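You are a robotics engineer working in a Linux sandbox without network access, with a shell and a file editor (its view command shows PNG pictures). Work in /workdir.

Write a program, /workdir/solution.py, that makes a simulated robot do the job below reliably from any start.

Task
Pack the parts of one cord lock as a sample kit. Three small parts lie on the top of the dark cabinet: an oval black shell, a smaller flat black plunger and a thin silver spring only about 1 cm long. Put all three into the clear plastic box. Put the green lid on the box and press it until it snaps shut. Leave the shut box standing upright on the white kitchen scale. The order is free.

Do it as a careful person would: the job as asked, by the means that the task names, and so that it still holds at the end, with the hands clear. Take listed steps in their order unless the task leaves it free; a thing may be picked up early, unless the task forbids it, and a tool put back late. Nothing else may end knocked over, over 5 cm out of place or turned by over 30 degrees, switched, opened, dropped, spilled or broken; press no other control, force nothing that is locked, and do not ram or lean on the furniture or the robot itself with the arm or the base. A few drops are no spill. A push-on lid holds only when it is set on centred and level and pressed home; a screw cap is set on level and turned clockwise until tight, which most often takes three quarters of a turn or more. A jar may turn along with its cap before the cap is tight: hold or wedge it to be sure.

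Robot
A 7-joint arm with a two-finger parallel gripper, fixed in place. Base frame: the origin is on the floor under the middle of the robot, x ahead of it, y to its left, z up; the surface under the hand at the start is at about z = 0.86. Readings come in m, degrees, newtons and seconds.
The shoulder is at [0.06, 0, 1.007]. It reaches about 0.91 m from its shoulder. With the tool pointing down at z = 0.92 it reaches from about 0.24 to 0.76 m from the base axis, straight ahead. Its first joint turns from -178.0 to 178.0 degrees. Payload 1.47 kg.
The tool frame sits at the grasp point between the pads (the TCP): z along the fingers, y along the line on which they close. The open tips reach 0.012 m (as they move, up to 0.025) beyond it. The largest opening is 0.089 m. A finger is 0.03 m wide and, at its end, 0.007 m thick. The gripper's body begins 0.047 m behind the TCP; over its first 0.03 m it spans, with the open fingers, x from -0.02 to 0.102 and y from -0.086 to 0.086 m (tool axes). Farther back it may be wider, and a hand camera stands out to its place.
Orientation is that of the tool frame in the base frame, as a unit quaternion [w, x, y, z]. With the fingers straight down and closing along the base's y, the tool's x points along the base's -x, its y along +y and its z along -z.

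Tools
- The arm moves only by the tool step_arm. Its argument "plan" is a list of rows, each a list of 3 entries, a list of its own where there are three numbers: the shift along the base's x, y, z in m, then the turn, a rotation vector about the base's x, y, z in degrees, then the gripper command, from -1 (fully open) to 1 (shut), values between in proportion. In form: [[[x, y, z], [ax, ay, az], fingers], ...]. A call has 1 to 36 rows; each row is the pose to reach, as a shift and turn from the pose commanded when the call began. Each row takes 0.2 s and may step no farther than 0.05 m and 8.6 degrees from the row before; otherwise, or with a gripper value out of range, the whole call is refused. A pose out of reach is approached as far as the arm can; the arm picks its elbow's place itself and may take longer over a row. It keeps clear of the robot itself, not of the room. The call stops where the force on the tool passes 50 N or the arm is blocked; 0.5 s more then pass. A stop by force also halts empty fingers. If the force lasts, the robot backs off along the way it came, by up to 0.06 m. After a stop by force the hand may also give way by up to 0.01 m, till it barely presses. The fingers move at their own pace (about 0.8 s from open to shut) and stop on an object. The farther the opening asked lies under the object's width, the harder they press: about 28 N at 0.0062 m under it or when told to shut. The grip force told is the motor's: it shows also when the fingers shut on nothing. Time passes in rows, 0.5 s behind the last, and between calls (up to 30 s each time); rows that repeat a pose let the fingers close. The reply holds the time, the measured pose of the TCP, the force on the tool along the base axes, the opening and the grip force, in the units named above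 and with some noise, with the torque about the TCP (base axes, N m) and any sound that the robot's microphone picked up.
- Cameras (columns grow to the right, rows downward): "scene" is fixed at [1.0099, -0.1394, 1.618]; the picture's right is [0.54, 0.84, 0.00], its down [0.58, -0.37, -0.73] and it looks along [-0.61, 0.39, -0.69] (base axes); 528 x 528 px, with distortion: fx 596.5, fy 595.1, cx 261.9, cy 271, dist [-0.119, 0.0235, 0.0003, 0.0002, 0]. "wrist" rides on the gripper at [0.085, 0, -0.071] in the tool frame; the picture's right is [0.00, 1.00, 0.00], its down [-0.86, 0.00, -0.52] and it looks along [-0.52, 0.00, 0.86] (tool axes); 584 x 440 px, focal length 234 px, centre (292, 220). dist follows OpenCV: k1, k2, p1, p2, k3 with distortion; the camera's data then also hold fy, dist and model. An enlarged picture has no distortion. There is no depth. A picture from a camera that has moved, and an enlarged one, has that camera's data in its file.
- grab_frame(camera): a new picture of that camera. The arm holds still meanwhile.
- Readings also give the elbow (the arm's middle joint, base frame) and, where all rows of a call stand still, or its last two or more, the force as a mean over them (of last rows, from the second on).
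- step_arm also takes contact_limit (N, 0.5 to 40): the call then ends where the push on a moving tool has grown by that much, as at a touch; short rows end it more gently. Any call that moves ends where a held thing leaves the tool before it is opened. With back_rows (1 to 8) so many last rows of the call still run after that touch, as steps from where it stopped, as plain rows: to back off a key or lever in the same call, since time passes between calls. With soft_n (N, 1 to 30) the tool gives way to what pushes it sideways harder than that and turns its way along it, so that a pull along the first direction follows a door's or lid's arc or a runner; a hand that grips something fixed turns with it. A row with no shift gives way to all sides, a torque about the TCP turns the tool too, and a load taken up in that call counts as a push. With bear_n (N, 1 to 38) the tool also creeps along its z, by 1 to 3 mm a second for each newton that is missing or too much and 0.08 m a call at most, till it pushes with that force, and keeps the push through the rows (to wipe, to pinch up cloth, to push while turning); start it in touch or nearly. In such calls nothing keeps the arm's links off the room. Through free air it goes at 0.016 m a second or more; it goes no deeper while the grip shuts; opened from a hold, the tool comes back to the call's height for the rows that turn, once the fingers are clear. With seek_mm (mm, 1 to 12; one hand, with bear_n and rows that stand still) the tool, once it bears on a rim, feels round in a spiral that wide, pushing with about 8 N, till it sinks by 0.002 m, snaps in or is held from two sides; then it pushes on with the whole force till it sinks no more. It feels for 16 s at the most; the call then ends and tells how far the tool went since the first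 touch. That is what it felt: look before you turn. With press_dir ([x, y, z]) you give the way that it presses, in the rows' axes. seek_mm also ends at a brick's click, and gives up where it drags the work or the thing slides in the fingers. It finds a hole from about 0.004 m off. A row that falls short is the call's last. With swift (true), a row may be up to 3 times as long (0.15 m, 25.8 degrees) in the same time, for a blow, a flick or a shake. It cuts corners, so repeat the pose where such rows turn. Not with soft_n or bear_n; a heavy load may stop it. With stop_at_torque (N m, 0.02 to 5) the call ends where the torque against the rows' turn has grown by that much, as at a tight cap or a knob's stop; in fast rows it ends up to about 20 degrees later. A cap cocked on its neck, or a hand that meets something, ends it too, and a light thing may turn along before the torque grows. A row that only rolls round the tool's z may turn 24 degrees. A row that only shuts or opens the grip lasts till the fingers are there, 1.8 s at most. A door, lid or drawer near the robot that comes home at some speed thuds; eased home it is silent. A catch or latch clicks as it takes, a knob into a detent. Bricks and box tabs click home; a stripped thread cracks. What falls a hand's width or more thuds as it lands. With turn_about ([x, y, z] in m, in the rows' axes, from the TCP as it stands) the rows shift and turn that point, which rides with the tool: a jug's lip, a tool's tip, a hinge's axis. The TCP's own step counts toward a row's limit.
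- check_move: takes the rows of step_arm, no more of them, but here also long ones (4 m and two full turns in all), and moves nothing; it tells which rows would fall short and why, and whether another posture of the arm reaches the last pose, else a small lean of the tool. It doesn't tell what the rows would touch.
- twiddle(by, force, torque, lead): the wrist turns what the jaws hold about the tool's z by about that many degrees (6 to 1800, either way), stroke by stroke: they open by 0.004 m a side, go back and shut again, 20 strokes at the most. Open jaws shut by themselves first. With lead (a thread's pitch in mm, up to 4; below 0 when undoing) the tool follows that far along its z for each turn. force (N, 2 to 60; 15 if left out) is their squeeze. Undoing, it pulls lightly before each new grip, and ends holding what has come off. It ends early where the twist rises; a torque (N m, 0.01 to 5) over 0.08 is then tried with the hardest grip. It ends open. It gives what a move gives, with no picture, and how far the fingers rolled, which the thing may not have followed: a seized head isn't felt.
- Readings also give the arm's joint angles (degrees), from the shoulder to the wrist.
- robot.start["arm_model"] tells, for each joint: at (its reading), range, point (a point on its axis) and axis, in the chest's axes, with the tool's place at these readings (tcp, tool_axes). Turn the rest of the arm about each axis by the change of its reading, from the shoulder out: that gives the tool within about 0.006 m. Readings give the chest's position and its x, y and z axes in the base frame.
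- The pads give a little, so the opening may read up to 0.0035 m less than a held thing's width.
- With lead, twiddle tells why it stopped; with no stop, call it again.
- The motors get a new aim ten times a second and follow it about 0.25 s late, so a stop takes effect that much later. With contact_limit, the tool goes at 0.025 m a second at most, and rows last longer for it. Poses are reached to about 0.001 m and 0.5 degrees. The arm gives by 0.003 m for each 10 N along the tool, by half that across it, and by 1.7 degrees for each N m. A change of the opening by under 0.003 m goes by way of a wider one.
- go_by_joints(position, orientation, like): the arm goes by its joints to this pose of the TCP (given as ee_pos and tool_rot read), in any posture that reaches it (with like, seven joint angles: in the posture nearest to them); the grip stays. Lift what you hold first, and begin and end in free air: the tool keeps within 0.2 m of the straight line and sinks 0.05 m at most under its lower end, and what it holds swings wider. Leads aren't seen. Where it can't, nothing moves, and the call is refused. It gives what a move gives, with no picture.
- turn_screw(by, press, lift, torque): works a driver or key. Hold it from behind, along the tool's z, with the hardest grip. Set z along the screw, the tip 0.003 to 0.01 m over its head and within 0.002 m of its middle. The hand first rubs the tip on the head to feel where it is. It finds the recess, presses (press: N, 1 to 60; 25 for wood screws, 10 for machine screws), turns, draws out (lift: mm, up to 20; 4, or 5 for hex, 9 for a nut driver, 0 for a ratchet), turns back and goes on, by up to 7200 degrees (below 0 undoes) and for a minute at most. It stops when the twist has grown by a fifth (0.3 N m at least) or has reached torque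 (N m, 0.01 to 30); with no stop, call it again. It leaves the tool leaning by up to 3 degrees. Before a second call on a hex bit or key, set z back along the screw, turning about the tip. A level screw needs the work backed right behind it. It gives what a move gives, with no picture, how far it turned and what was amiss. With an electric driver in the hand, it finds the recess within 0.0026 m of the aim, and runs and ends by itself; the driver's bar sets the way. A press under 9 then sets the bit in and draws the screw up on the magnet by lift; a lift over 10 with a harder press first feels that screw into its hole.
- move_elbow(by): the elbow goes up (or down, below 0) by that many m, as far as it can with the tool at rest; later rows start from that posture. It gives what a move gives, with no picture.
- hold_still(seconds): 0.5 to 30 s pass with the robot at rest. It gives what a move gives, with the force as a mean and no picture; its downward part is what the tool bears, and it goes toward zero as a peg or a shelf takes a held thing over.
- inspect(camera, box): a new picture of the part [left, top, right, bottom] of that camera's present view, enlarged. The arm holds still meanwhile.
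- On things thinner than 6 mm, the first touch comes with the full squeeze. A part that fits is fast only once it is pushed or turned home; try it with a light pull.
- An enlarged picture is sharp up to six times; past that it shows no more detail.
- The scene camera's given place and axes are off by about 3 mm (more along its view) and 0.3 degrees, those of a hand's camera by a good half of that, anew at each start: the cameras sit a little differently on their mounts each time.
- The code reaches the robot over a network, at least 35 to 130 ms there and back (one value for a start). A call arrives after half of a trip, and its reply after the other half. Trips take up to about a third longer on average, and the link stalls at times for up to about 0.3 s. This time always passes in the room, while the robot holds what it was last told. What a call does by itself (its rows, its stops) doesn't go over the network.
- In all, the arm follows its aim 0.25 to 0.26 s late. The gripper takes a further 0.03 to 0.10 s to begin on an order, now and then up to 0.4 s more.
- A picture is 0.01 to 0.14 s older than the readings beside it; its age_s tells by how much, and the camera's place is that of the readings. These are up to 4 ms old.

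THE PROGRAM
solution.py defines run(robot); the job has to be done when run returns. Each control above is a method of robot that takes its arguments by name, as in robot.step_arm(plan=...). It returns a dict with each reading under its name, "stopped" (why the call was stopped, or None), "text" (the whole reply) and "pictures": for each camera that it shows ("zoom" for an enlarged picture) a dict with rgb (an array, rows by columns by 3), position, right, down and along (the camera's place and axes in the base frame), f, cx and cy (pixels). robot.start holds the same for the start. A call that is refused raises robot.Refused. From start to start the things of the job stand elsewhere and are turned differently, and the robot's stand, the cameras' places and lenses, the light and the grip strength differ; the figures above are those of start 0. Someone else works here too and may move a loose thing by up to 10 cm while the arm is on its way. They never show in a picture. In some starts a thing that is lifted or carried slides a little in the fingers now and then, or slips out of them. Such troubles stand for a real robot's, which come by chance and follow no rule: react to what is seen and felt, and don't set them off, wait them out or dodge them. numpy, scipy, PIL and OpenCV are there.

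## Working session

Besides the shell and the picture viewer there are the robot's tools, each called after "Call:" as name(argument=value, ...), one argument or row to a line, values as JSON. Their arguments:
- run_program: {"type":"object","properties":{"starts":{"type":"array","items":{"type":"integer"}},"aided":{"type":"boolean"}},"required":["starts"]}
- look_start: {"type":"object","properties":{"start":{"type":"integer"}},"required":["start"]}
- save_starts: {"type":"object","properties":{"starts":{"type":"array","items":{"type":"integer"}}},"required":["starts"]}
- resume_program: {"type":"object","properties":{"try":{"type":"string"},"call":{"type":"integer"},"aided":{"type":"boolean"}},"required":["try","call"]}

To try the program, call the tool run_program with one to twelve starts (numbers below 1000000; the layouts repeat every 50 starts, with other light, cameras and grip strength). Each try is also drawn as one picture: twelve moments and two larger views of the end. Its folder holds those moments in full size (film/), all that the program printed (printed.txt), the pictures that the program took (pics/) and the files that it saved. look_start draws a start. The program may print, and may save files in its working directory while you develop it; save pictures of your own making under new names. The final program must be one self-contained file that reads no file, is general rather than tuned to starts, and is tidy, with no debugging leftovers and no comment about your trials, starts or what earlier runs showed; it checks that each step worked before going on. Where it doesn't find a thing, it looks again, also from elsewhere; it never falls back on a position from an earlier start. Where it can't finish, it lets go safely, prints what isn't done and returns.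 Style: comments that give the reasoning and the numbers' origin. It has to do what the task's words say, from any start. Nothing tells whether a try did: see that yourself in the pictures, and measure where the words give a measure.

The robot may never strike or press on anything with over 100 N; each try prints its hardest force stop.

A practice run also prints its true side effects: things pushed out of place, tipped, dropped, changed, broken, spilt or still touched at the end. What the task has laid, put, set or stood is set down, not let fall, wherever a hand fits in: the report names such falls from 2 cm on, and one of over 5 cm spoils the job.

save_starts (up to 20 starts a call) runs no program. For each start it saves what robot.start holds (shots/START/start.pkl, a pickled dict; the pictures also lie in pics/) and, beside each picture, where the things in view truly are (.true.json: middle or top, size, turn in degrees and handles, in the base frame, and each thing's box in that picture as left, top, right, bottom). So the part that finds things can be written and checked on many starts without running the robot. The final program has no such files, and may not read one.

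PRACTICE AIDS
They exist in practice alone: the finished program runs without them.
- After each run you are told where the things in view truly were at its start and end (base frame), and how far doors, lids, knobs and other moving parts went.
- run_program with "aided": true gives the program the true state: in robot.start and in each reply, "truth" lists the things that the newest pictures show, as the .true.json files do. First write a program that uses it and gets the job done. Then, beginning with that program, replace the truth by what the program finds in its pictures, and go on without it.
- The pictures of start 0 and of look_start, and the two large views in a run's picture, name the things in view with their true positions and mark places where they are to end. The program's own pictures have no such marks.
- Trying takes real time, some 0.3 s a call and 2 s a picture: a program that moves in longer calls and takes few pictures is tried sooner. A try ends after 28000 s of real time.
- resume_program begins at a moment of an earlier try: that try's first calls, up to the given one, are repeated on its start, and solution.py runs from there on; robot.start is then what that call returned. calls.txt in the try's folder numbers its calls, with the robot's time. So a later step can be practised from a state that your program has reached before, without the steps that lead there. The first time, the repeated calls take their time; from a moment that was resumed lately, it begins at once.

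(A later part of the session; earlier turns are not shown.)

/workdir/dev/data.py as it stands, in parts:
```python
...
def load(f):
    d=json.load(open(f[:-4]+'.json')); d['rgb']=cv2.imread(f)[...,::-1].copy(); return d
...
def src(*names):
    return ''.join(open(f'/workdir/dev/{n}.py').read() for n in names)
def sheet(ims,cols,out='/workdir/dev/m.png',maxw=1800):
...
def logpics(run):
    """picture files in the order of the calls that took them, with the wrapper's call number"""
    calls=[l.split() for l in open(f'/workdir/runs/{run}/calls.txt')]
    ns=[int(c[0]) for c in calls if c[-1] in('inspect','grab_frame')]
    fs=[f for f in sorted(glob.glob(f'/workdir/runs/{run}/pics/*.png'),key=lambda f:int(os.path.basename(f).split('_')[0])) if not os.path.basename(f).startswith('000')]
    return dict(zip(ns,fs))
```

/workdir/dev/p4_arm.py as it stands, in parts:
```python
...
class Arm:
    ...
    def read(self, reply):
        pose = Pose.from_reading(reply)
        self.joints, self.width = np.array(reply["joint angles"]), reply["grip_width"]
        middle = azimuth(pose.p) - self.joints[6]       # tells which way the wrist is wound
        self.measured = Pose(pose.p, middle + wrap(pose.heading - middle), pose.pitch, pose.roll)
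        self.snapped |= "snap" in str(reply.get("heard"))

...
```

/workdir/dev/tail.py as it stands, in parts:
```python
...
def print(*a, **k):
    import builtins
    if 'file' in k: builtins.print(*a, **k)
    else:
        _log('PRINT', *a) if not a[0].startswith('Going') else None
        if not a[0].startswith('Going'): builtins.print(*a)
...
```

```bash
cd /workdir/dev && cat > cont.py <<'E'
import sys,re; sys.path.insert(0,'/workdir/dev')
from data import *
ims=[]
for r in sys.argv[1:]:
    L=open(f'/workdir/runs/{r}/log.txt').read(); m=re.findall(r'\[ *(\d+)[^\]]*\] contents (.*)',L); P=logpics(r)
    n,c=m[-1]; im=load(P[int(n)])['rgb']; cv2.putText(im,f'{r} {n} {c}',(5,20),0,.55,(255,0,0),2); ims.append(im)
sheet(ims,3)
E
python cont.py 060_start30 060_start37 060_start38; grep "TRUTH moved\|LANDED\|PACK\|MISHAP\|SLIDE" ../runs/060_start38/log.txt | grep -v load | cut -c1-130 | head -30; grep "TRUTH moved cord lock shell\|LANDED shell" ../runs/060_start37/log.txt | cut -c1-130
```

```text
[ 41  82.2] PACK plunger
[ 48 100.2] LANDED plunger [0.397, 0.334, 0.862] yaw -160.0 tilt 0 from pan [  44. -220.]
[ 48 100.2] MISHAP the arm stopped in row 0: the held thing left the tool
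[167 305.4] PACK spring
[174 324.2] LANDED spring [0.29, 0.369, 0.861] yaw 154.0 tilt 0 from pan [ -63. -185.]
[174 324.2] MISHAP the arm stopped in row 0: the held thing left the tool
[189 356.5]   TRUTH moved small spring [0.29, 0.369, 0.861] -> [0.578, 0.469, 0.861] -144.0 90
[259 489.2] PACK spring
[384 711.3] MISHAP a part was not found
[438 801.4] MISHAP a part was not found
[492 891.1] MISHAP a part was not found
[554 992.0] MISHAP a part was not found
[608 1078.1] MISHAP a part was not found
[662 1167.3] MISHAP a part was not found
[716 1257.1] MISHAP a part was not found
[129 249.7] LANDED shell [0.554, -0.056, 0.867] yaw -94.0 tilt 0 from pan [  61. -281.]
[193 362.9]   TRUTH moved cord lock shell [0.556, -0.055, 0.867] -> [0.556, -0.054, 0.883] -94.0 0
[194 365.4]   TRUTH moved cord lock shell [0.556, -0.054, 0.883] -> [0.623, -0.059, 0.931] -94.0 0
[195 379.8]   TRUTH moved cord lock shell [0.623, -0.059, 0.931] -> [0.646, 0.194, 0.921] -94.0 0
[196 387.4]   TRUTH moved cord lock shell [0.646, 0.194, 0.921] -> [0.648, 0.194, 0.885] -94.0 0
```

View /workdir/dev/m.png

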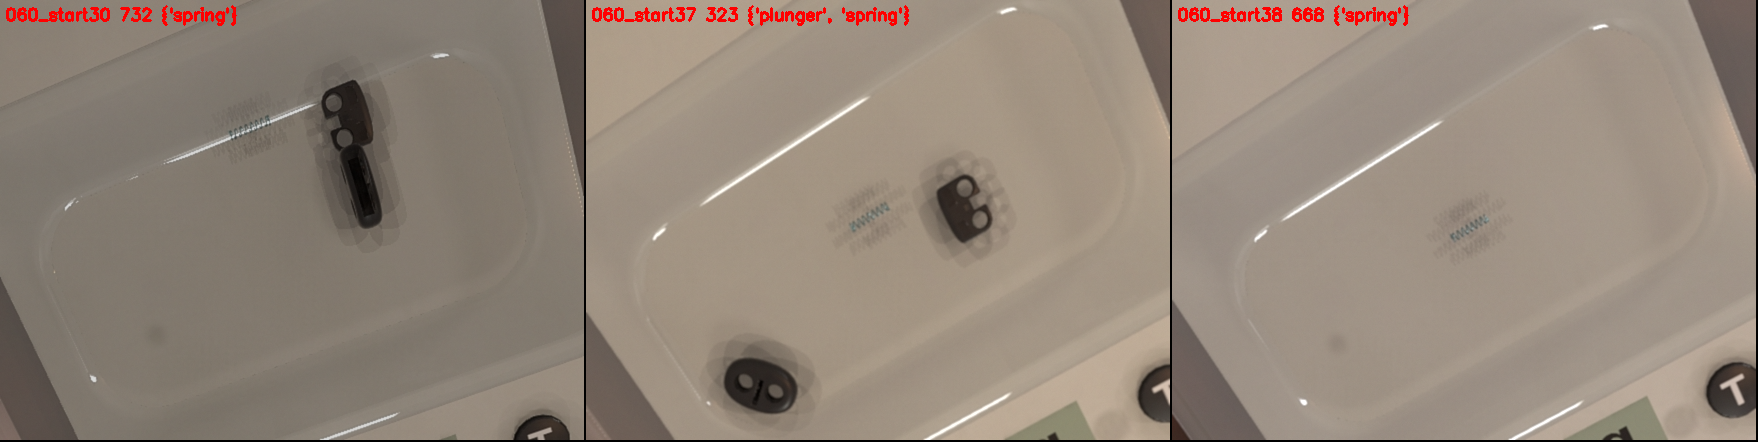

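```bash
cd /workdir/dev && cut -c1-150 ../runs/060_start34/log.txt | awk -F'[][]' '($2+0>=152 && $2+0<=180)' | grep -v "match\|grip \|LET_GO\|load\|JOINTS"; grep "place " ../runs/060_start34/log.txt | head -3;  python - <<'E'
import sys,re; sys.path.insert(0,'/workdir/dev')
from data import *
r='060_start34'
P=logpics(r); print([n for n in P if 155<n<180])
sheet([load(P[n])['rgb'] for n in (160,177)],3)
E
```

```text
[152 289.9]   parts [plunger (0.4715,0.3779,0.8630) h-135.1 17.5x12.9 err along -3.2 across -1.0 yaw 1.9 ]
[152 289.9]   place stay 0.073
[152 289.9] PACK plunger
[152 289.9] UNWIND [ 144.   18. -106.  124.   23.   51.  -17.]
[154 299.6]   unwound [ 36.  15.  -0.  58.  -0. 107.   0.]
[156 307.1]   feel 0.0 xy err 0.1 at (0.4715,0.3780,0.8850) h45.0 p-0.0 r-0.3 w 0.0288
[160 314.9]   CHECK box
[160 314.9]   refine box 0.52 (0.6324,0.4962,0.9373) h117.1 162.0x90.0  err along 5.4 across -3.2 yaw 0.1 tilt 0 z [0.86, 0.921]
[161 321.6]   feel -inf xy err 0.2 at (0.6409,0.4686,0.9044) h27.3 p16.1 r-0.2 w 0.0114
[161 321.6] MISHAP the plunger did not come down on the box's floor
[163 331.1]   feel 0.4 xy err 0.5 at (0.4710,0.3779,0.8854) h44.8 p-0.3 r-0.1 w 0.0114
[167 338.3]   refine box 1.00 (0.6325,0.4923,0.9266) h117.1 162.0x90.0  err along 1.9 across -1.5 yaw 0.1 tilt 0 z [0.86, 0.921]
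[169 340.8]   parts [shell (0.5237,0.4834,0.8630) h-136.0 22.8x16.1 err along -2.2 across -1.2 yaw -1.0]
[171 343.1]   parts [plunger (0.4705,0.3782,0.8630) h45.2 17.5x12.5 err along 2.6 across 0.5 yaw 1.2 ti]
[171 343.1]   place stay 0.072
[171 343.1] PACK plunger
[173 353.1]   feel 0.2 xy err 0.3 at (0.4706,0.3780,0.8852) h45.4 p0.1 r-0.2 w 0.0287
[177 360.8]   CHECK box
[177 360.8]   refine box 0.47 (0.6321,0.4963,0.9381) h117.2 162.0x90.0  err along 5.5 across -3.0 yaw 0.2 tilt 0 z [0.86, 0.921]
[177 360.8] MISHAP the box has been moved
[179 370.4]   feel 0.1 xy err 0.2 at (0.4704,0.3783,0.8854) h45.4 p0.0 r-0.1 w 0.0114
[ 33  57.0]   place (0.6288,0.4925,0.9200) h119.0 162.0x90.0 0.067
[ 50  94.0]   place stay 0.073
[ 76 147.5]   place stay 0.072
[160, 167, 169, 171, 177]
```

View /workdir/dev/m.png

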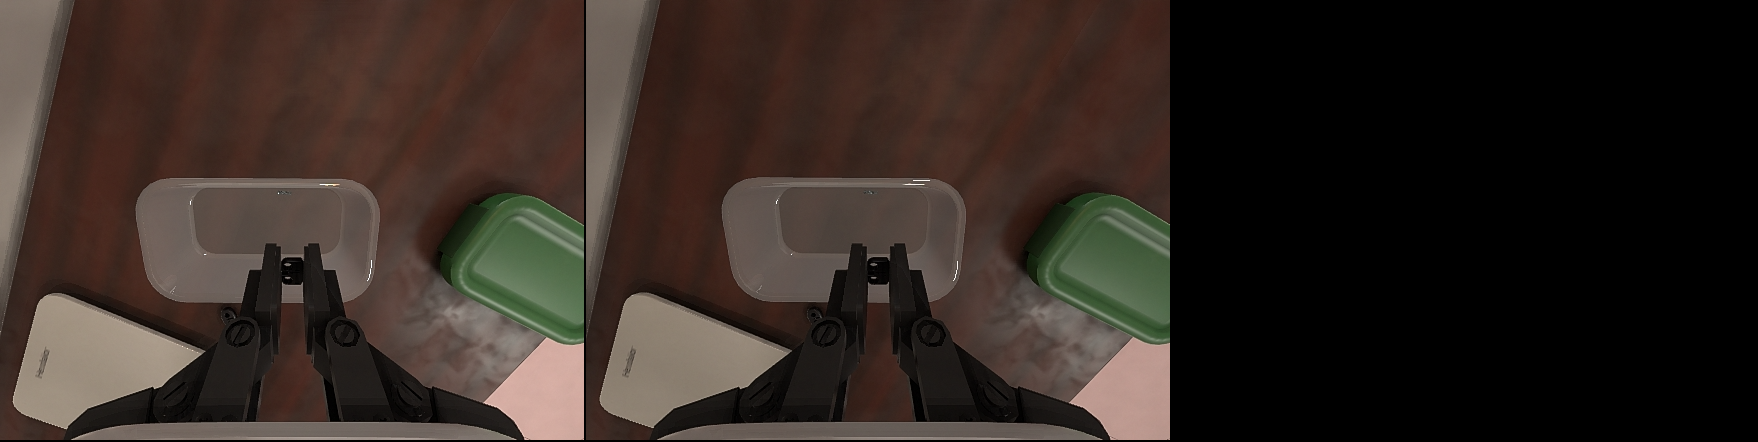

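```bash
cd /workdir/dev && wc -l p*.py && cat build.sh ed.py ev.sh && cat p0_head.py p1_geom.py
```

```text
   17 p0_head.py
  102 p1_geom.py
  219 p2_vision.py
   67 p3_parts.py
  131 p4_arm.py
  385 p5_room.py
  499 p6_job.py
 1420 total
cd /workdir/dev; cat p0_head.py p1_geom.py p2_vision.py p3_parts.py p4_arm.py p5_room.py p6_job.py > ../solution.py
[ "$1" = final ] || cat tail.py "$@" >> ../solution.py
python -c "import ast;ast.parse(open('/workdir/solution.py').read())"
def sub(f,a,b):
    f='/workdir/dev/'+f
    s=open(f).read(); assert s.count(a)==1,(f,a,s.count(a)); open(f,'w').write(s.replace(a,b))
def between(f,a,b,new):
    f='/workdir/dev/'+f
    s=open(f).read(); i=s.index(a); j=s.index(b,i) if b else len(s); open(f,'w').write(s[:i]+new+s[j:])
# usage: ev.sh RUNPREFIX [n]: one line per event
for d in /workdir/runs/$1_start*; do echo "== $(basename $d) $(tail -2 $d/log.txt | tr '\n' ' ' | sed 's/\[[^]]*\]//g' | cut -c1-60)"; grep "MISHAP\|UNWIND\|MENDING\|LANDED\|Error\|LAY_LID\|SLIDE_OUT\|MOVE_BOX\|PUT_LID" $d/log.txt | grep -v "hold the load\|row 0:" | sed 's/the arm stopped in//; s/MISHAP/!/; s/LANDED \([a-z]*\) \[[^]]*\] yaw [^ ]*/v\1/; s/from pan //; s/the inner finger did not come down on the lid/inner/; s/the fingers do not hold the/nohold/; s/LAY_LID_ASIDE/ASIDE/; s/the held thing left the tool/slip/; s/  */ /g; s/^\[ *\([0-9]*\)[^]]*\]/\1/' | awk '{k=$0; sub(/^[0-9]*/,"",k); if(k!=p && k!=pp) printf "%s; ", $0; else n++; pp=p; p=k} END{if(n) printf "(+%d repeats)", n; print ""}' | cut -c1-${2:-700}; done
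import collections
import contextlib
import itertools

import cv2
import numpy as np
from scipy import fft, ndimage, optimize, spatial
from scipy.spatial.transform import Rotation

# ------------------------------------------------------------------ robot and things
UP = np.array([0.0, 0.0, 1.0])
SHOULDER = np.array([0.06, 0.0, 1.007])
TABLE_Z = 0.86          # the task's figure for the cabinet top; every descent ends by touch
FULL_OPEN = 0.0885      # opening at gripper command -1
TIP = 0.025             # reach of the tips beyond the TCP at openings under 0.035
CAMERA = np.array([0.085, 0.0, -0.071])     # wrist camera in the tool frame
CAMERA_LEAN = 31.2      # it looks this many degrees towards the fingers


class Mishap(Exception):
    """A step did not work; the job goes on from a fresh look."""


# ------------------------------------------------------------------ geometry
def wrap(angle, period=360.0):
    return (angle + period / 2) % period - period / 2


def unit(heading):
    return np.array([np.cos(np.radians(heading)), np.sin(np.radians(heading)), 0.0])


def heading_of(vector):
    return float(np.degrees(np.arctan2(vector[1], vector[0])))


def azimuth(point):
    return heading_of(point - SHOULDER)


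def at_height(point, z):
    return np.array([point[0], point[1], z])


def flat_distance(a, b):
    return float(np.hypot(a[0] - b[0], a[1] - b[1]))


class Pose:
    """A tool pose. With the fingers down, heading is the way to the camera (the tool's x);
    pitch then swings the fingers towards the camera's side, roll towards the tool's y."""

    def __init__(self, p, heading, pitch=0.0, roll=0.0):
        self.p, self.heading, self.pitch, self.roll = np.array(p, float), heading, pitch, roll
        down = np.column_stack([unit(heading), unit(heading - 90), -UP])
        self.R = down @ Rotation.from_euler("YX", [pitch, -roll], degrees=True).as_matrix()

    @staticmethod
    def from_reading(reply):
        w, x, y, z = reply["tool_rot"]
        matrix = np.diag([1, -1, -1]) @ Rotation.from_quat([x, y, z, w]).as_matrix()
        yaw, pitch, roll = Rotation.from_matrix(matrix).as_euler("ZYX", degrees=True)
        return Pose(reply["ee_pos"], -yaw, pitch, -roll)

    def at(self, p):
        return Pose(p, self.heading, self.pitch, self.roll)

    def shifted(self, shift):
        return self.at(self.p + shift)

    def blend(self, other, f):
        return Pose(self.p + f * (other.p - self.p), self.heading + f * (other.heading - self.heading),
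                    self.pitch + f * (other.pitch - self.pitch), self.roll + f * (other.roll - self.roll))

    def turn_to(self, other):
        return Rotation.from_matrix(other.R @ self.R.T).as_rotvec(degrees=True)

    def world(self, points):
        return self.p + np.asarray(points) @ self.R.T

    def local(self, points):
        return (np.asarray(points) - self.p) @ self.R


class View:
    """One picture with its camera."""

    def __init__(self, picture):
        self.rgb = np.ascontiguousarray(picture["rgb"])
        self.height, self.width = self.rgb.shape[:2]
        self.position = np.array(picture["position"], float)
        self.axes = np.array([picture["right"], picture["down"], picture["along"]], float)
        self.f, self.fy = picture["f"], picture.get("fy", picture["f"])
        self.cx, self.cy = picture["cx"], picture["cy"]
        self.dist = picture.get("dist")

    def project(self, points):
        """Pixel of each point; far outside the picture for points behind the camera."""
        q = (np.asarray(points) - self.position) @ self.axes.T
        depth = np.maximum(q[..., 2], 1e-3)
        x, y = q[..., 0] / depth, q[..., 1] / depth
        if self.dist is not None:
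            k1, k2, p1, p2, k3 = self.dist
            r2 = np.minimum(x * x + y * y, 1.0)     # the polynomial folds back outside the field of view
            k = 1 + r2 * (k1 + r2 * (k2 + r2 * k3))
            x, y = (x * k + 2 * p1 * x * y + p2 * (r2 + 2 * x * x),
                    y * k + 2 * p2 * x * y + p1 * (r2 + 2 * y * y))
        return self.f * x + self.cx, self.fy * y + self.cy

    def sample(self, points, step=0.0):
        """Colours at the points, smoothed for a grid of that step, and which points are in the picture."""
        u, v = self.project(points)
        rgb = self.rgb.astype("f4")
        pixels = step * self.f / np.linalg.norm(points.reshape(-1, 3).mean(axis=0) - self.position)
        if pixels > 1.2:
            rgb = cv2.GaussianBlur(rgb, (0, 0), 0.4 * pixels)
        flat = [np.clip(c, -9, 9999).reshape(len(c), -1).astype("f4") for c in (u, v)]
        colours = cv2.remap(rgb, *flat, cv2.INTER_LINEAR, borderMode=cv2.BORDER_REPLICATE)
        return colours.reshape(points.shape), (u > 0) & (u < self.width - 1) & (v > 0) & (v < self.height - 1)
```

```bash
cd /workdir/dev && cat p2_vision.py
```

```text
class Plan:
    """A square of a level plane, redrawn from a picture as if seen from straight above.
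    Columns run along the base's x, rows along its y."""

    def __init__(self, view, centre, half, step):
        self.view, self.centre, self.step = view, np.array(centre, float), step
        self.middle = int(half / step)
        rows, columns = np.mgrid[:2 * self.middle + 1, :2 * self.middle + 1]
        self.points = self.place(columns, rows)
        self.rgb, self.seen = view.sample(self.points, step)

    def place(self, column, row):
        offset = np.stack([column - self.middle, row - self.middle, np.zeros_like(row)], axis=-1)
        return self.centre + offset * self.step


class Frame:
    """The top of a thing; its own x runs along its length. It lies level unless `up` tells otherwise."""

    def __init__(self, centre, heading, length=0.0, width=0.0, up=UP):
        self.centre, self.heading, self.length, self.width = np.array(centre, float), heading, length, width
        along = unit(heading) - UP * (unit(heading) @ up) / up[2]
        self.up, self.along = up, along / np.linalg.norm(along)
        self.across = np.cross(up, self.along)
        self.tilt = float(np.degrees(np.arccos(min(up[2], 1.0))))
        self.highest = self.centre[2] + (abs(self.along[2]) * length + abs(self.across[2]) * width) / 2

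    def world(self, x, y=0.0):
        return self.centre + np.multiply.outer(x, self.along) + np.multiply.outer(y, self.across)

    def local(self, points):
        """Along and across, as seen from above."""
        offset = np.asarray(points) - self.centre
        return offset @ unit(self.heading), offset @ unit(self.heading + 90)

    def moved(self, centre, heading, up=UP):
        return Frame(centre, heading, self.length, self.width, up)

    def raised(self, height):
        return self.moved(self.centre + UP * height, self.heading)

    def grid(self, step):
        """Points all over it, at most a step apart."""
        x, y = np.meshgrid(*(np.linspace(-size / 2, size / 2, int(size / step) + 2) for size in (self.length, self.width)))
        return self.world(x.ravel(), y.ravel())

    def beyond(self, points):
        """How far the points lie outside it, as seen from above."""
        x, y = self.local(points)
        return np.maximum(abs(x) - self.length / 2, abs(y) - self.width / 2)

    def covers(self, points, margin=0.0):
        return self.beyond(points) < margin


# ------------------------------------------------------------------ seeing the large things
def tones(rgb):
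    """Log colours: their differences do not depend on exposure or colour cast. The offset tames dark grain."""
    return np.log(rgb + 12.0)


def greenness(rgb):
    tone = tones(rgb)
    return tone[..., 1] - np.maximum(tone[..., 0], tone[..., 2])


def is_wood(rgb):
    """Dark and reddish. The pink floor is as red but far lighter, walls are grey, beige in shade is yellower."""
    red, green, blue = np.moveaxis(rgb, -1, 0)
    steps_down = -np.diff(tones(rgb))       # red to green, green to blue
    return ((red > 1.22 * green) & (red > 1.3 * blue) & (red > 22) & (red + green + blue < 250)
            & (steps_down[..., 0] > 1.1 * steps_down[..., 1]))


def best_fit(plan, layers, headings, allowed=True):
    """Slide and turn a shape over a plan. Each layer is a field with the shape's points and their weights,
    as complex numbers; the weights turn `order` times as fast as the shape. Returns score, place and heading."""
    cells = len(plan.seen)
    size = [fft.next_fast_len(cells + int(abs(layers[0][1]).max() / plan.step) + 1)] * 2      # nothing wraps round
    spectra = [fft.fft2(layer[0].astype("c8"), size) for layer in layers]
    best = 0.0, plan.centre, 0.0
    for heading in headings:
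        turn, product = np.exp(1j * np.radians(heading)), 0.0
        for spectrum, (_, points, weights, order) in zip(spectra, layers):
            places, kernel = np.round(points * turn / plan.step), np.zeros(size, "c8")
            np.add.at(kernel, (places.imag.astype(int), places.real.astype(int)), weights * turn ** order)
            product += spectrum * fft.fft2(kernel).conj()
        score = allowed * fft.ifft2(product).real[:cells, :cells]
        if score.max() > best[0]:
            best = float(score.max()), plan.points.reshape(-1, 3)[score.argmax()], heading
    return best


class Outline:
    """The top edge of a thing: a rounded rectangle, as points with outward normals (complex numbers)."""

    def __init__(self, name, length, width, corner, share, green=False):
        self.name, self.length, self.width, self.green = name, length, width, green
        self.share = share      # this much of it must fit in a close picture
        a, b = length / 2 - corner, width / 2 - corner
        hubs = [complex(a, b), complex(-a, b), complex(-a, -b), complex(a, -b)]
        points, normals, weights = [], [], []
        for k, hub in enumerate(hubs):
            arc = np.exp(0.5j * np.pi * (k + np.linspace(0, 1, 8)))
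            side = np.linspace(hub, hubs[(k + 1) % 4], int(abs(hub - hubs[(k + 1) % 4]) / 0.004))[1:-1]
            points += [*(hub + corner * arc), *(side + corner * arc[-1])]
            normals += [*arc, *np.full(len(side), arc[-1])]
            # Each corner and each side counts an eighth, or any two long lines would pass for the thing.
            weights += [*np.full(8, 1 / 64), *np.full(len(side), 1 / 8 / len(side))]
        self.points, self.normals, self.weights = np.array(points), np.array(normals), np.array(weights)

    def match(self, view, around, half, allowed=None):
        """Best place in a square of the plane through `around`, and the share of the outline that has
        an edge along it there. Edges count by direction alone, since the clear box is lighter than
        the wood but darker than the scale."""
        plan = Plan(view, around, half + self.length / 2, 0.0025)
        tone = cv2.GaussianBlur(tones(plan.rgb), (0, 0), 1.0)
        slope = np.gradient(tone, axis=1) + 1j * np.gradient(tone, axis=0)
        power = (abs(slope) ** 2).sum(-1)
        field = (slope ** 2).sum(-1) / (power + 0.012 ** 2)     # squaring drops the sign; under 0.012 a cell is grain
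        if self is BOX:     # clear plastic never makes as hard an edge as the white scale does
            field /= 1 + (ndimage.maximum_filter(power, 5) / 0.8 ** 2) ** 2
        green = greenness(plan.rgb)
        field *= ndimage.binary_erosion(plan.seen & (self.green | (green < 0.2)), iterations=3)
        wanted = plan.seen if allowed is None else plan.seen & allowed(plan.points)
        if self is not SCALE:       # the lid may lie on the scale
            wanted = wanted & ((cv2.blur(green, (20, 20)) > 0.1) == self.green)
        score, centre, heading = best_fit(plan, [(field, self.points, self.normals ** 2 * self.weights, 2)],
                                          range(0, 180, 3), wanted)
        return score, Frame(centre, heading, self.length, self.width)

    def refine(self, view, frame, tilting=False):
        """Fit the outline to the outermost sharp edge near it. Its apparent size gives its height, and
        its apparent shape its tilt. Returns the share of it that fits within 1 mm, and the better frame."""
        share = 0.0
        for window in (0.02, 0.015, 0.01) * tilting + (0.006, 0.004, 0.002):
            offsets = np.arange(window, -window, -0.0002)
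            strip = self.points[:, None, None] + self.normals[:, None, None] * (
                offsets[:, None] + 1j * np.linspace(-0.0015, 0.0015, 5))
            rgb, seen = view.sample(frame.world(strip.real, strip.imag))
            rgb = rgb.mean(axis=2)
            profile = np.clip(greenness(rgb), 0, 0.25)[..., None] if self.green else tones(rgb)
            slope = np.linalg.norm(ndimage.gaussian_filter1d(profile, 2.5, axis=1, order=1), axis=-1) / 0.2
            peaks = (slope == ndimage.maximum_filter1d(slope, 15, axis=1)) & (slope > 0.04)    # per mm
            peaks[:, [0, -1]] = False
            found = peaks.any(axis=1) & seen.all(axis=(1, 2)) & (self.green | (greenness(rgb).min(axis=1) < 0.2))
            if found.mean() < 0.25:
                return 0.0, frame
            edge = offsets[peaks.argmax(axis=1)][found]
            # How far each point seems to move outwards for a small shift and turn of the thing.
            points = frame.world(self.points.real, self.points.imag)[found]
            normals = frame.world(self.normals.real, self.normals.imag)[found] - frame.centre
            rays = points - view.position
            pull = normals - np.outer((normals * rays).sum(axis=1) / (rays @ frame.up), frame.up)
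            model = np.hstack([pull, np.cross(points - frame.centre, pull) * (tilting, tilting, 1)])
            fit = optimize.least_squares(lambda q: model @ q - edge, np.zeros(6), lambda q: model, x_scale="jac",
                                         loss="cauchy", f_scale=max(window / 12, 0.0005))
            share = self.weights[found] @ (abs(fit.fun) < 0.001)
            turn = Rotation.from_rotvec(fit.x[3:] * (tilting, tilting, 1))
            if turn.apply(frame.up)[2] < 0.5 or np.linalg.norm(fit.x[:3]) > 0.1:
                return 0.0, frame
            frame = frame.moved(frame.centre + fit.x[:3], heading_of(turn.apply(frame.along)), turn.apply(frame.up))
        return share, frame


BOX = Outline("box", 0.162, 0.090, 0.025, 0.75)
LID = Outline("lid", 0.170, 0.098, 0.029, 0.6, green=True)
SCALE = Outline("scale", 0.220, 0.170, 0.018, 0.5)       # the box hides part of its edge


def way_to_wood(views):
    """The direction from the shoulder to the largest patch of wood within reach at the cabinet's height."""
    plans = [Plan(view, at_height(SHOULDER, TABLE_Z), 0.85, 0.005) for view in views]
    labels, count = ndimage.label(ndimage.binary_opening(
        np.any([is_wood(plan.rgb) & plan.seen for plan in plans], axis=0), iterations=4))
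    if not count:
        return 0.0
    return azimuth(plans[0].points[labels == np.bincount(labels[labels > 0]).argmax()].mean(axis=0))


def find_cabinet(views, length=0.92, width=0.52):
    """The cabinet's top, with `across` pointing at the wall behind it, or None: the rectangle that holds most
    wood, and along which that most often meets something lighter in a sharp edge. Glare has no such edge."""
    wood, edges = False, 0.0
    for view in views:
        plan = Plan(view, at_height(SHOULDER, TABLE_Z), 1.27, 0.005)
        shown = ndimage.binary_opening(is_wood(plan.rgb) & plan.seen, iterations=2)
        light = cv2.GaussianBlur(tones(plan.rgb).mean(axis=-1), (0, 0), 1.0)
        slope = np.gradient(light, axis=1) + 1j * np.gradient(light, axis=0)
        slope *= ndimage.binary_dilation(shown, iterations=5) & ndimage.binary_erosion(plan.seen, iterations=3)
        wood, edges = wood | shown, edges + slope * abs(slope) / (abs(slope) ** 2 + 0.12 ** 2) / len(views)
    sides = [(normal, normal * (out / 2 + 1j * along))
             for normal, out, size in ((1, length, width), (-1, length, width), (1j, width, length), (-1j, width, length))
             for along in np.arange(-size / 2, size / 2, plan.step)]
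    normals, border = np.array(sides).T
    inside = Frame(np.zeros(3), 0.0, length - 0.02, width - 0.02).grid(0.02) @ (1, 1j, 0)
    # A metre of edge counts 1, and a top full of wood 4.
    layers = [(edges, border, normals * plan.step, 1), (wood, inside, 4 / len(inside), 0)]
    rough = best_fit(plan, layers, range(0, 180, 2))[2]
    score, centre, heading = best_fit(plan, layers, rough + np.arange(-2, 2.1, 0.25))
    if score < 2.0:
        return None
    return Frame(centre, heading + 180 * (unit(heading + 90) @ (centre - SHOULDER) < 0), length, width)


def find_clutter(cabinet, overviews, scene):
    """Points of the cabinet's top where something stands: no picture shows wood there.
    Glare, and the stretched image of a tall thing, lie elsewhere in each."""
    points = cabinet.world(*np.meshgrid(*(np.arange(0.015 - size / 2, size / 2 - 0.012, 0.005)
                                          for size in (cabinet.length, cabinet.width))))
    wood, shown = np.zeros((2, *points.shape[:2]), bool)
    for view in [*overviews, scene]:
        rgb, seen = view.sample(points, 0.005)
        wood |= seen & is_wood(rgb)
        if view is not scene:
            shown |= seen & (view.project(points)[1] < 255)       # the open fingers begin at this row
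    return points[ndimage.binary_opening(shown & ~wood, np.ones((6, 6)))]       # 30 mm: larger than the parts
```

```bash
cd /workdir/dev && cat p3_parts.py p4_arm.py
```

```text
# ------------------------------------------------------------------ seeing the small parts
PARTS = ("spring", "shell", "plunger")


class Part(Frame):
    def __init__(self, kind, *frame):
        super().__init__(*frame)
        self.kind = kind

    def moved(self, centre, heading, up=UP):
        return Part(self.kind, centre, heading, self.length, self.width, up)


def find_parts(view, around, half, on_wood):
    """Small sharp things on a plain ground in the plane through `around`. All three are greyer
    than the wood, which their shadows are not; on a light ground the black ones are far darker."""
    plan = Plan(view, around, half, 0.0005)
    tone = cv2.GaussianBlur(tones(plan.rgb), (0, 0), 1.0)
    light, red = tone.mean(axis=-1), cv2.GaussianBlur(tone[..., 0] - tone[..., 2], (0, 0), 0.7)
    sharpness = np.hypot(*np.gradient(light)) / 0.5     # per mm: 0.02 on wood, over 0.2 on a part

    def ground(channel):        # the median over 40 mm, twice the largest part
        coarse = cv2.resize(channel, None, fx=0.2, fy=0.2, interpolation=cv2.INTER_AREA)
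        return cv2.resize(ndimage.median_filter(coarse, 17), channel.shape[::-1])

    contrast = ground(red) - red
    if not on_wood:
        dark = ground(light) - light
        gleam = ndimage.maximum_filter(-dark, 5) > 0.2      # the plastic's highlights are as grey, but light
        contrast = np.maximum(0.35 * dark, 2 * contrast * ~gleam)
    # Cutting at half the local peak keeps grey streaks of the grain from joining a part.
    odd = contrast > np.clip(0.5 * ndimage.maximum_filter(contrast, 41), 0.1, 0.17)
    odd = ndimage.binary_fill_holes(ndimage.binary_closing(odd, iterations=2))
    labels, _ = ndimage.label(ndimage.binary_opening(odd))
    parts = []
    for label, (rows, columns) in enumerate(ndimage.find_objects(labels), 1):
        if min(rows.start, columns.start) < 14:
            continue
        window = np.s_[rows.start - 14:rows.stop + 14, columns.start - 14:columns.stop + 14]
        blob = labels[window] == label
        if not 60 < blob.sum() < 1700 or not plan.seen[window].all():       # 15 to 425 square mm
            continue
        distance = ndimage.distance_transform_edt(~blob)
        ring = (distance > 3) & (distance < 14)
        ring_red, ring_light = red[window][ring], light[window][ring]
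        mixed = (abs(ring_red - np.median(ring_red)) > 0.13) | (abs(ring_light - np.median(ring_light)) > 0.6)
        if mixed.mean() > 0.25 or np.percentile(sharpness[window][blob], 85) < (0.1 if on_wood else 0.04):
            continue        # a corner of something large, or a soft stain
        cells = np.argwhere(blob)[:, ::-1]
        axes = np.linalg.eigh(np.cov(cells.T))[1]
        width, length = (np.ptp(cells @ axes, axis=0) + 1) * plan.step
        if 0.008 < length < 0.028 and width < 0.021:
            column, row = cells.mean(axis=0) + (columns.start - 14, rows.start - 14)
            # Shell 22 x 15 mm, plunger 16 x 12 mm (4 mm on edge), spring 12 x 3 mm; blur adds about 1 mm.
            long_and_dark = length > 0.0153 and light[window][blob].mean() < np.median(ring_light) + 0.2
            kind = "shell" if length > 0.0205 else "plunger" if width > 0.0062 or long_and_dark else "spring"
            parts.append(Part(kind, plan.place(column, row), heading_of(axes[:, 1]), length, width))
    return parts


def has_coils(view, part):
    """In a close picture the brightness along a spring ripples by 10 %, along a gleaming edge by 1 %."""
    x, y = np.meshgrid(np.arange(-0.005, 0.005, 0.0002), np.arange(-0.001, 0.0011, 0.0002))
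    line = tones(view.sample(part.world(x, y))[0]).mean(axis=(0, 2))
    return np.std(ndimage.gaussian_filter1d(line, 0.8) - ndimage.gaussian_filter1d(line, 4)) > 0.035


# ------------------------------------------------------------------ the arm
def facing(heading, point):
    """The same heading, counted from straight outwards, so that turns never cross the wrist's stop."""
    return azimuth(point) + wrap(heading - azimuth(point))


def in_reach(pose, spare=0.01):
    """By the arm model, the wrist's hinge lies 0.247 m behind the TCP and 0.076 m off the tool's axis,
    and the arm spans 0.649 m to it. Nearer than 0.19 m the arm meets itself."""
    offset = pose.world([0, 0, -0.247]) - SHOULDER
    along = offset @ pose.R[:, 2]
    aside = np.sqrt(max(offset @ offset - along ** 2, 0.0))
    return np.hypot(along, aside - 0.076) < 0.649 - spare and np.hypot(*offset[:2]) > 0.19


def hull(opening):
    """Points on the hand in the tool frame, as slices (x from, x to, half width, z) measured in pictures of it."""
    half = opening / 2
    slices = [(-0.015, 0.015, half + 0.007, TIP), (-0.016, 0.016, half + 0.015, 0.016),        # fingers
              (-0.016, 0.016, half + 0.017, -0.015), (-0.014, 0.014, half + 0.035, -0.032),
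              (-0.008, 0.008, min(half + 0.051, 0.087), -0.043),                                # knuckles
              (-0.023, 0.03, 0.053, -0.047), (-0.057, 0.035, 0.053, -0.082),                    # body
              (0.075, 0.112, 0.015, -0.064), (0.04, 0.112, 0.015, -0.095),                      # camera
              (-0.057, 0.055, 0.06, -0.16), (-0.055, 0.055, 0.055, -0.3)]                       # wrist
    return np.array([(x, y, z) for back, front, side, z in slices
                     for x in np.linspace(back, front, 4) for y in np.linspace(-side, side, 5)])


def steps(start, poses, stride, turn=8.0):
    """Rows from start through the poses, none longer than stride metres or turn degrees."""
    rows = []
    for pose in poses:
        angle = abs(pose.heading - start.heading) + np.hypot(pose.pitch - start.pitch, pose.roll - start.roll)
        count = int(max(np.linalg.norm(pose.p - start.p) / stride, angle / turn) - 1e-6) + 1
        rows += [start.blend(pose, (k + 1) / count) for k in range(count)]
        start = pose
    return rows


class Arm:
    """`pose` is the pose last commanded, from which all rows count; `measured` lies within 1.5 mm of it."""

    def __init__(self, robot):
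        self.robot = robot
        self.opening = FULL_OPEN        # as commanded; `width` is what the fingers read
        self.snapped = False
        self.read(robot.start)
        self.pose = self.measured

    def read(self, reply):
        pose = Pose.from_reading(reply)
        self.joints, self.width = np.array(reply["joint angles"]), reply["grip_width"]
        middle = azimuth(pose.p) - self.joints[6]       # tells which way the wrist is wound
        self.measured = Pose(pose.p, middle + wrap(pose.heading - middle), pose.pitch, pose.roll)
        self.snapped |= "snap" in str(reply.get("heard"))

    def run(self, rows, **options):
        """Follow the rows. True if they ended at a touch; any other stop is a mishap."""
        fingers = float(np.clip(1 - 2 * self.opening / FULL_OPEN, -1, 1))
        size = 36 if abs(rows[-1].heading - self.pose.heading) < 120 else 20    # under half a turn a call
        for first in range(0, len(rows), size):
            part, start = rows[first:first + size], self.pose
            plan = [[(row.p - start.p).tolist(), start.turn_to(row).tolist(), fingers] for row in part]
            try:
                reply = self.robot.step_arm(plan=plan, **options)
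            except self.robot.Refused as refusal:
                raise Mishap(f"a move was refused ({refusal})") from refusal
            self.read(reply)
            self.pose, stopped = part[-1], reply["stopped"]
            if stopped and "as much as was asked" in stopped:       # the command stays on the rows' line
                self.pose = min(steps(start, part, 0.0002), key=lambda row: np.linalg.norm(row.p - self.measured.p))
                return True
            if stopped:
                self.pose = self.measured
                raise Mishap(f"the arm {stopped.split(';')[0]}")
        # Small errors are mostly the joints' sticking and differ with each move; large ones are real.
        error = self.measured.p - self.pose.p
        if np.linalg.norm(error) > 0.004 or np.linalg.norm(self.pose.turn_to(self.measured)) > 1.5:
            self.pose = self.measured
        else:
            self.pose = self.pose.shifted(0.2 * error)
        return False

    def move(self, poses, stride=0.04):
        rows = steps(self.pose, poses, stride)
        self.run(rows + rows[-1:] * 2)

    def rise(self, height):
        self.move([self.pose.shifted(UP * height)], 0.01)

    def grip(self, opening):
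        self.opening = opening
        self.run([self.pose] * 3)

    def feel(self, goal, slow=0.008, beyond=0.005, force=1.5):
        """Go down to the goal until something is touched: at 25 mm/s, and from `slow` above it at 5 mm/s,
        at which the arm's lag of 0.25 s adds only about 2 N. Returns how far above the goal that was."""
        near = goal.shifted(UP * min(slow, self.pose.p[2] - goal.p[2]))
        rows = steps(self.pose, [near], 0.005) + steps(near, [goal.shifted(-UP * beyond)], 0.001)
        return self.measured.p[2] - goal.p[2] if self.run(rows, contact_limit=force) else -np.inf

    def by_joints(self, pose, like):
        x, y, z, w = Rotation.from_matrix(pose.R).as_quat().tolist()
        with contextlib.suppress(self.robot.Refused):       # then nothing has moved
            self.read(self.robot.go_by_joints(position=pose.p.tolist(), orientation=[w, x, y, z], like=list(like)))
        self.pose = self.measured

    def mend_elbow(self):
        """Stretched right out (23 degrees in the arm model), the elbow may come back bent the wrong way and meet
        its stop. Bending it over again swings the tool outwards by 20 mm at most. A low elbow is raised."""
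        if self.joints[3] < 23:
            self.by_joints(self.measured, self.joints + (23 - self.joints[3]) * np.array([0, -1, 0, 2, 0, -1, 0]))
        with contextlib.suppress(self.robot.Refused):
            self.read(self.robot.move_elbow(by=0.2))
        self.pose = self.measured

    def picture(self):
        return View(self.robot.grab_frame(camera="wrist")["pictures"]["wrist"])

    def close_up(self, point, radius):
        """Enlarged picture of a level patch, kept above row 238, where the fingertips come in."""
        x, y, z = (self.pose.local([point + radius * unit(h) for h in range(0, 360, 30)]) - CAMERA).T
        sine, cosine = np.sin(np.radians(CAMERA_LEAN)), np.cos(np.radians(CAMERA_LEAN))
        pixels = (292, 220) + 234 * (np.array([y, -x * cosine - z * sine]) / (z * cosine - x * sine)).T
        shape = np.array([584 / 440, 1])
        half = shape * np.clip(max(np.ptp(pixels, axis=0) / 2 / shape), 37, 118)     # 37: six times enlarged
        middle = np.clip((pixels.min(axis=0) + pixels.max(axis=0)) / 2, half, (584, 238) - half)
        box = [int(edge) for edge in (*(middle - half), *(middle + half))]
        return View(self.robot.inspect(camera="wrist", box=box)["pictures"]["zoom"])
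```

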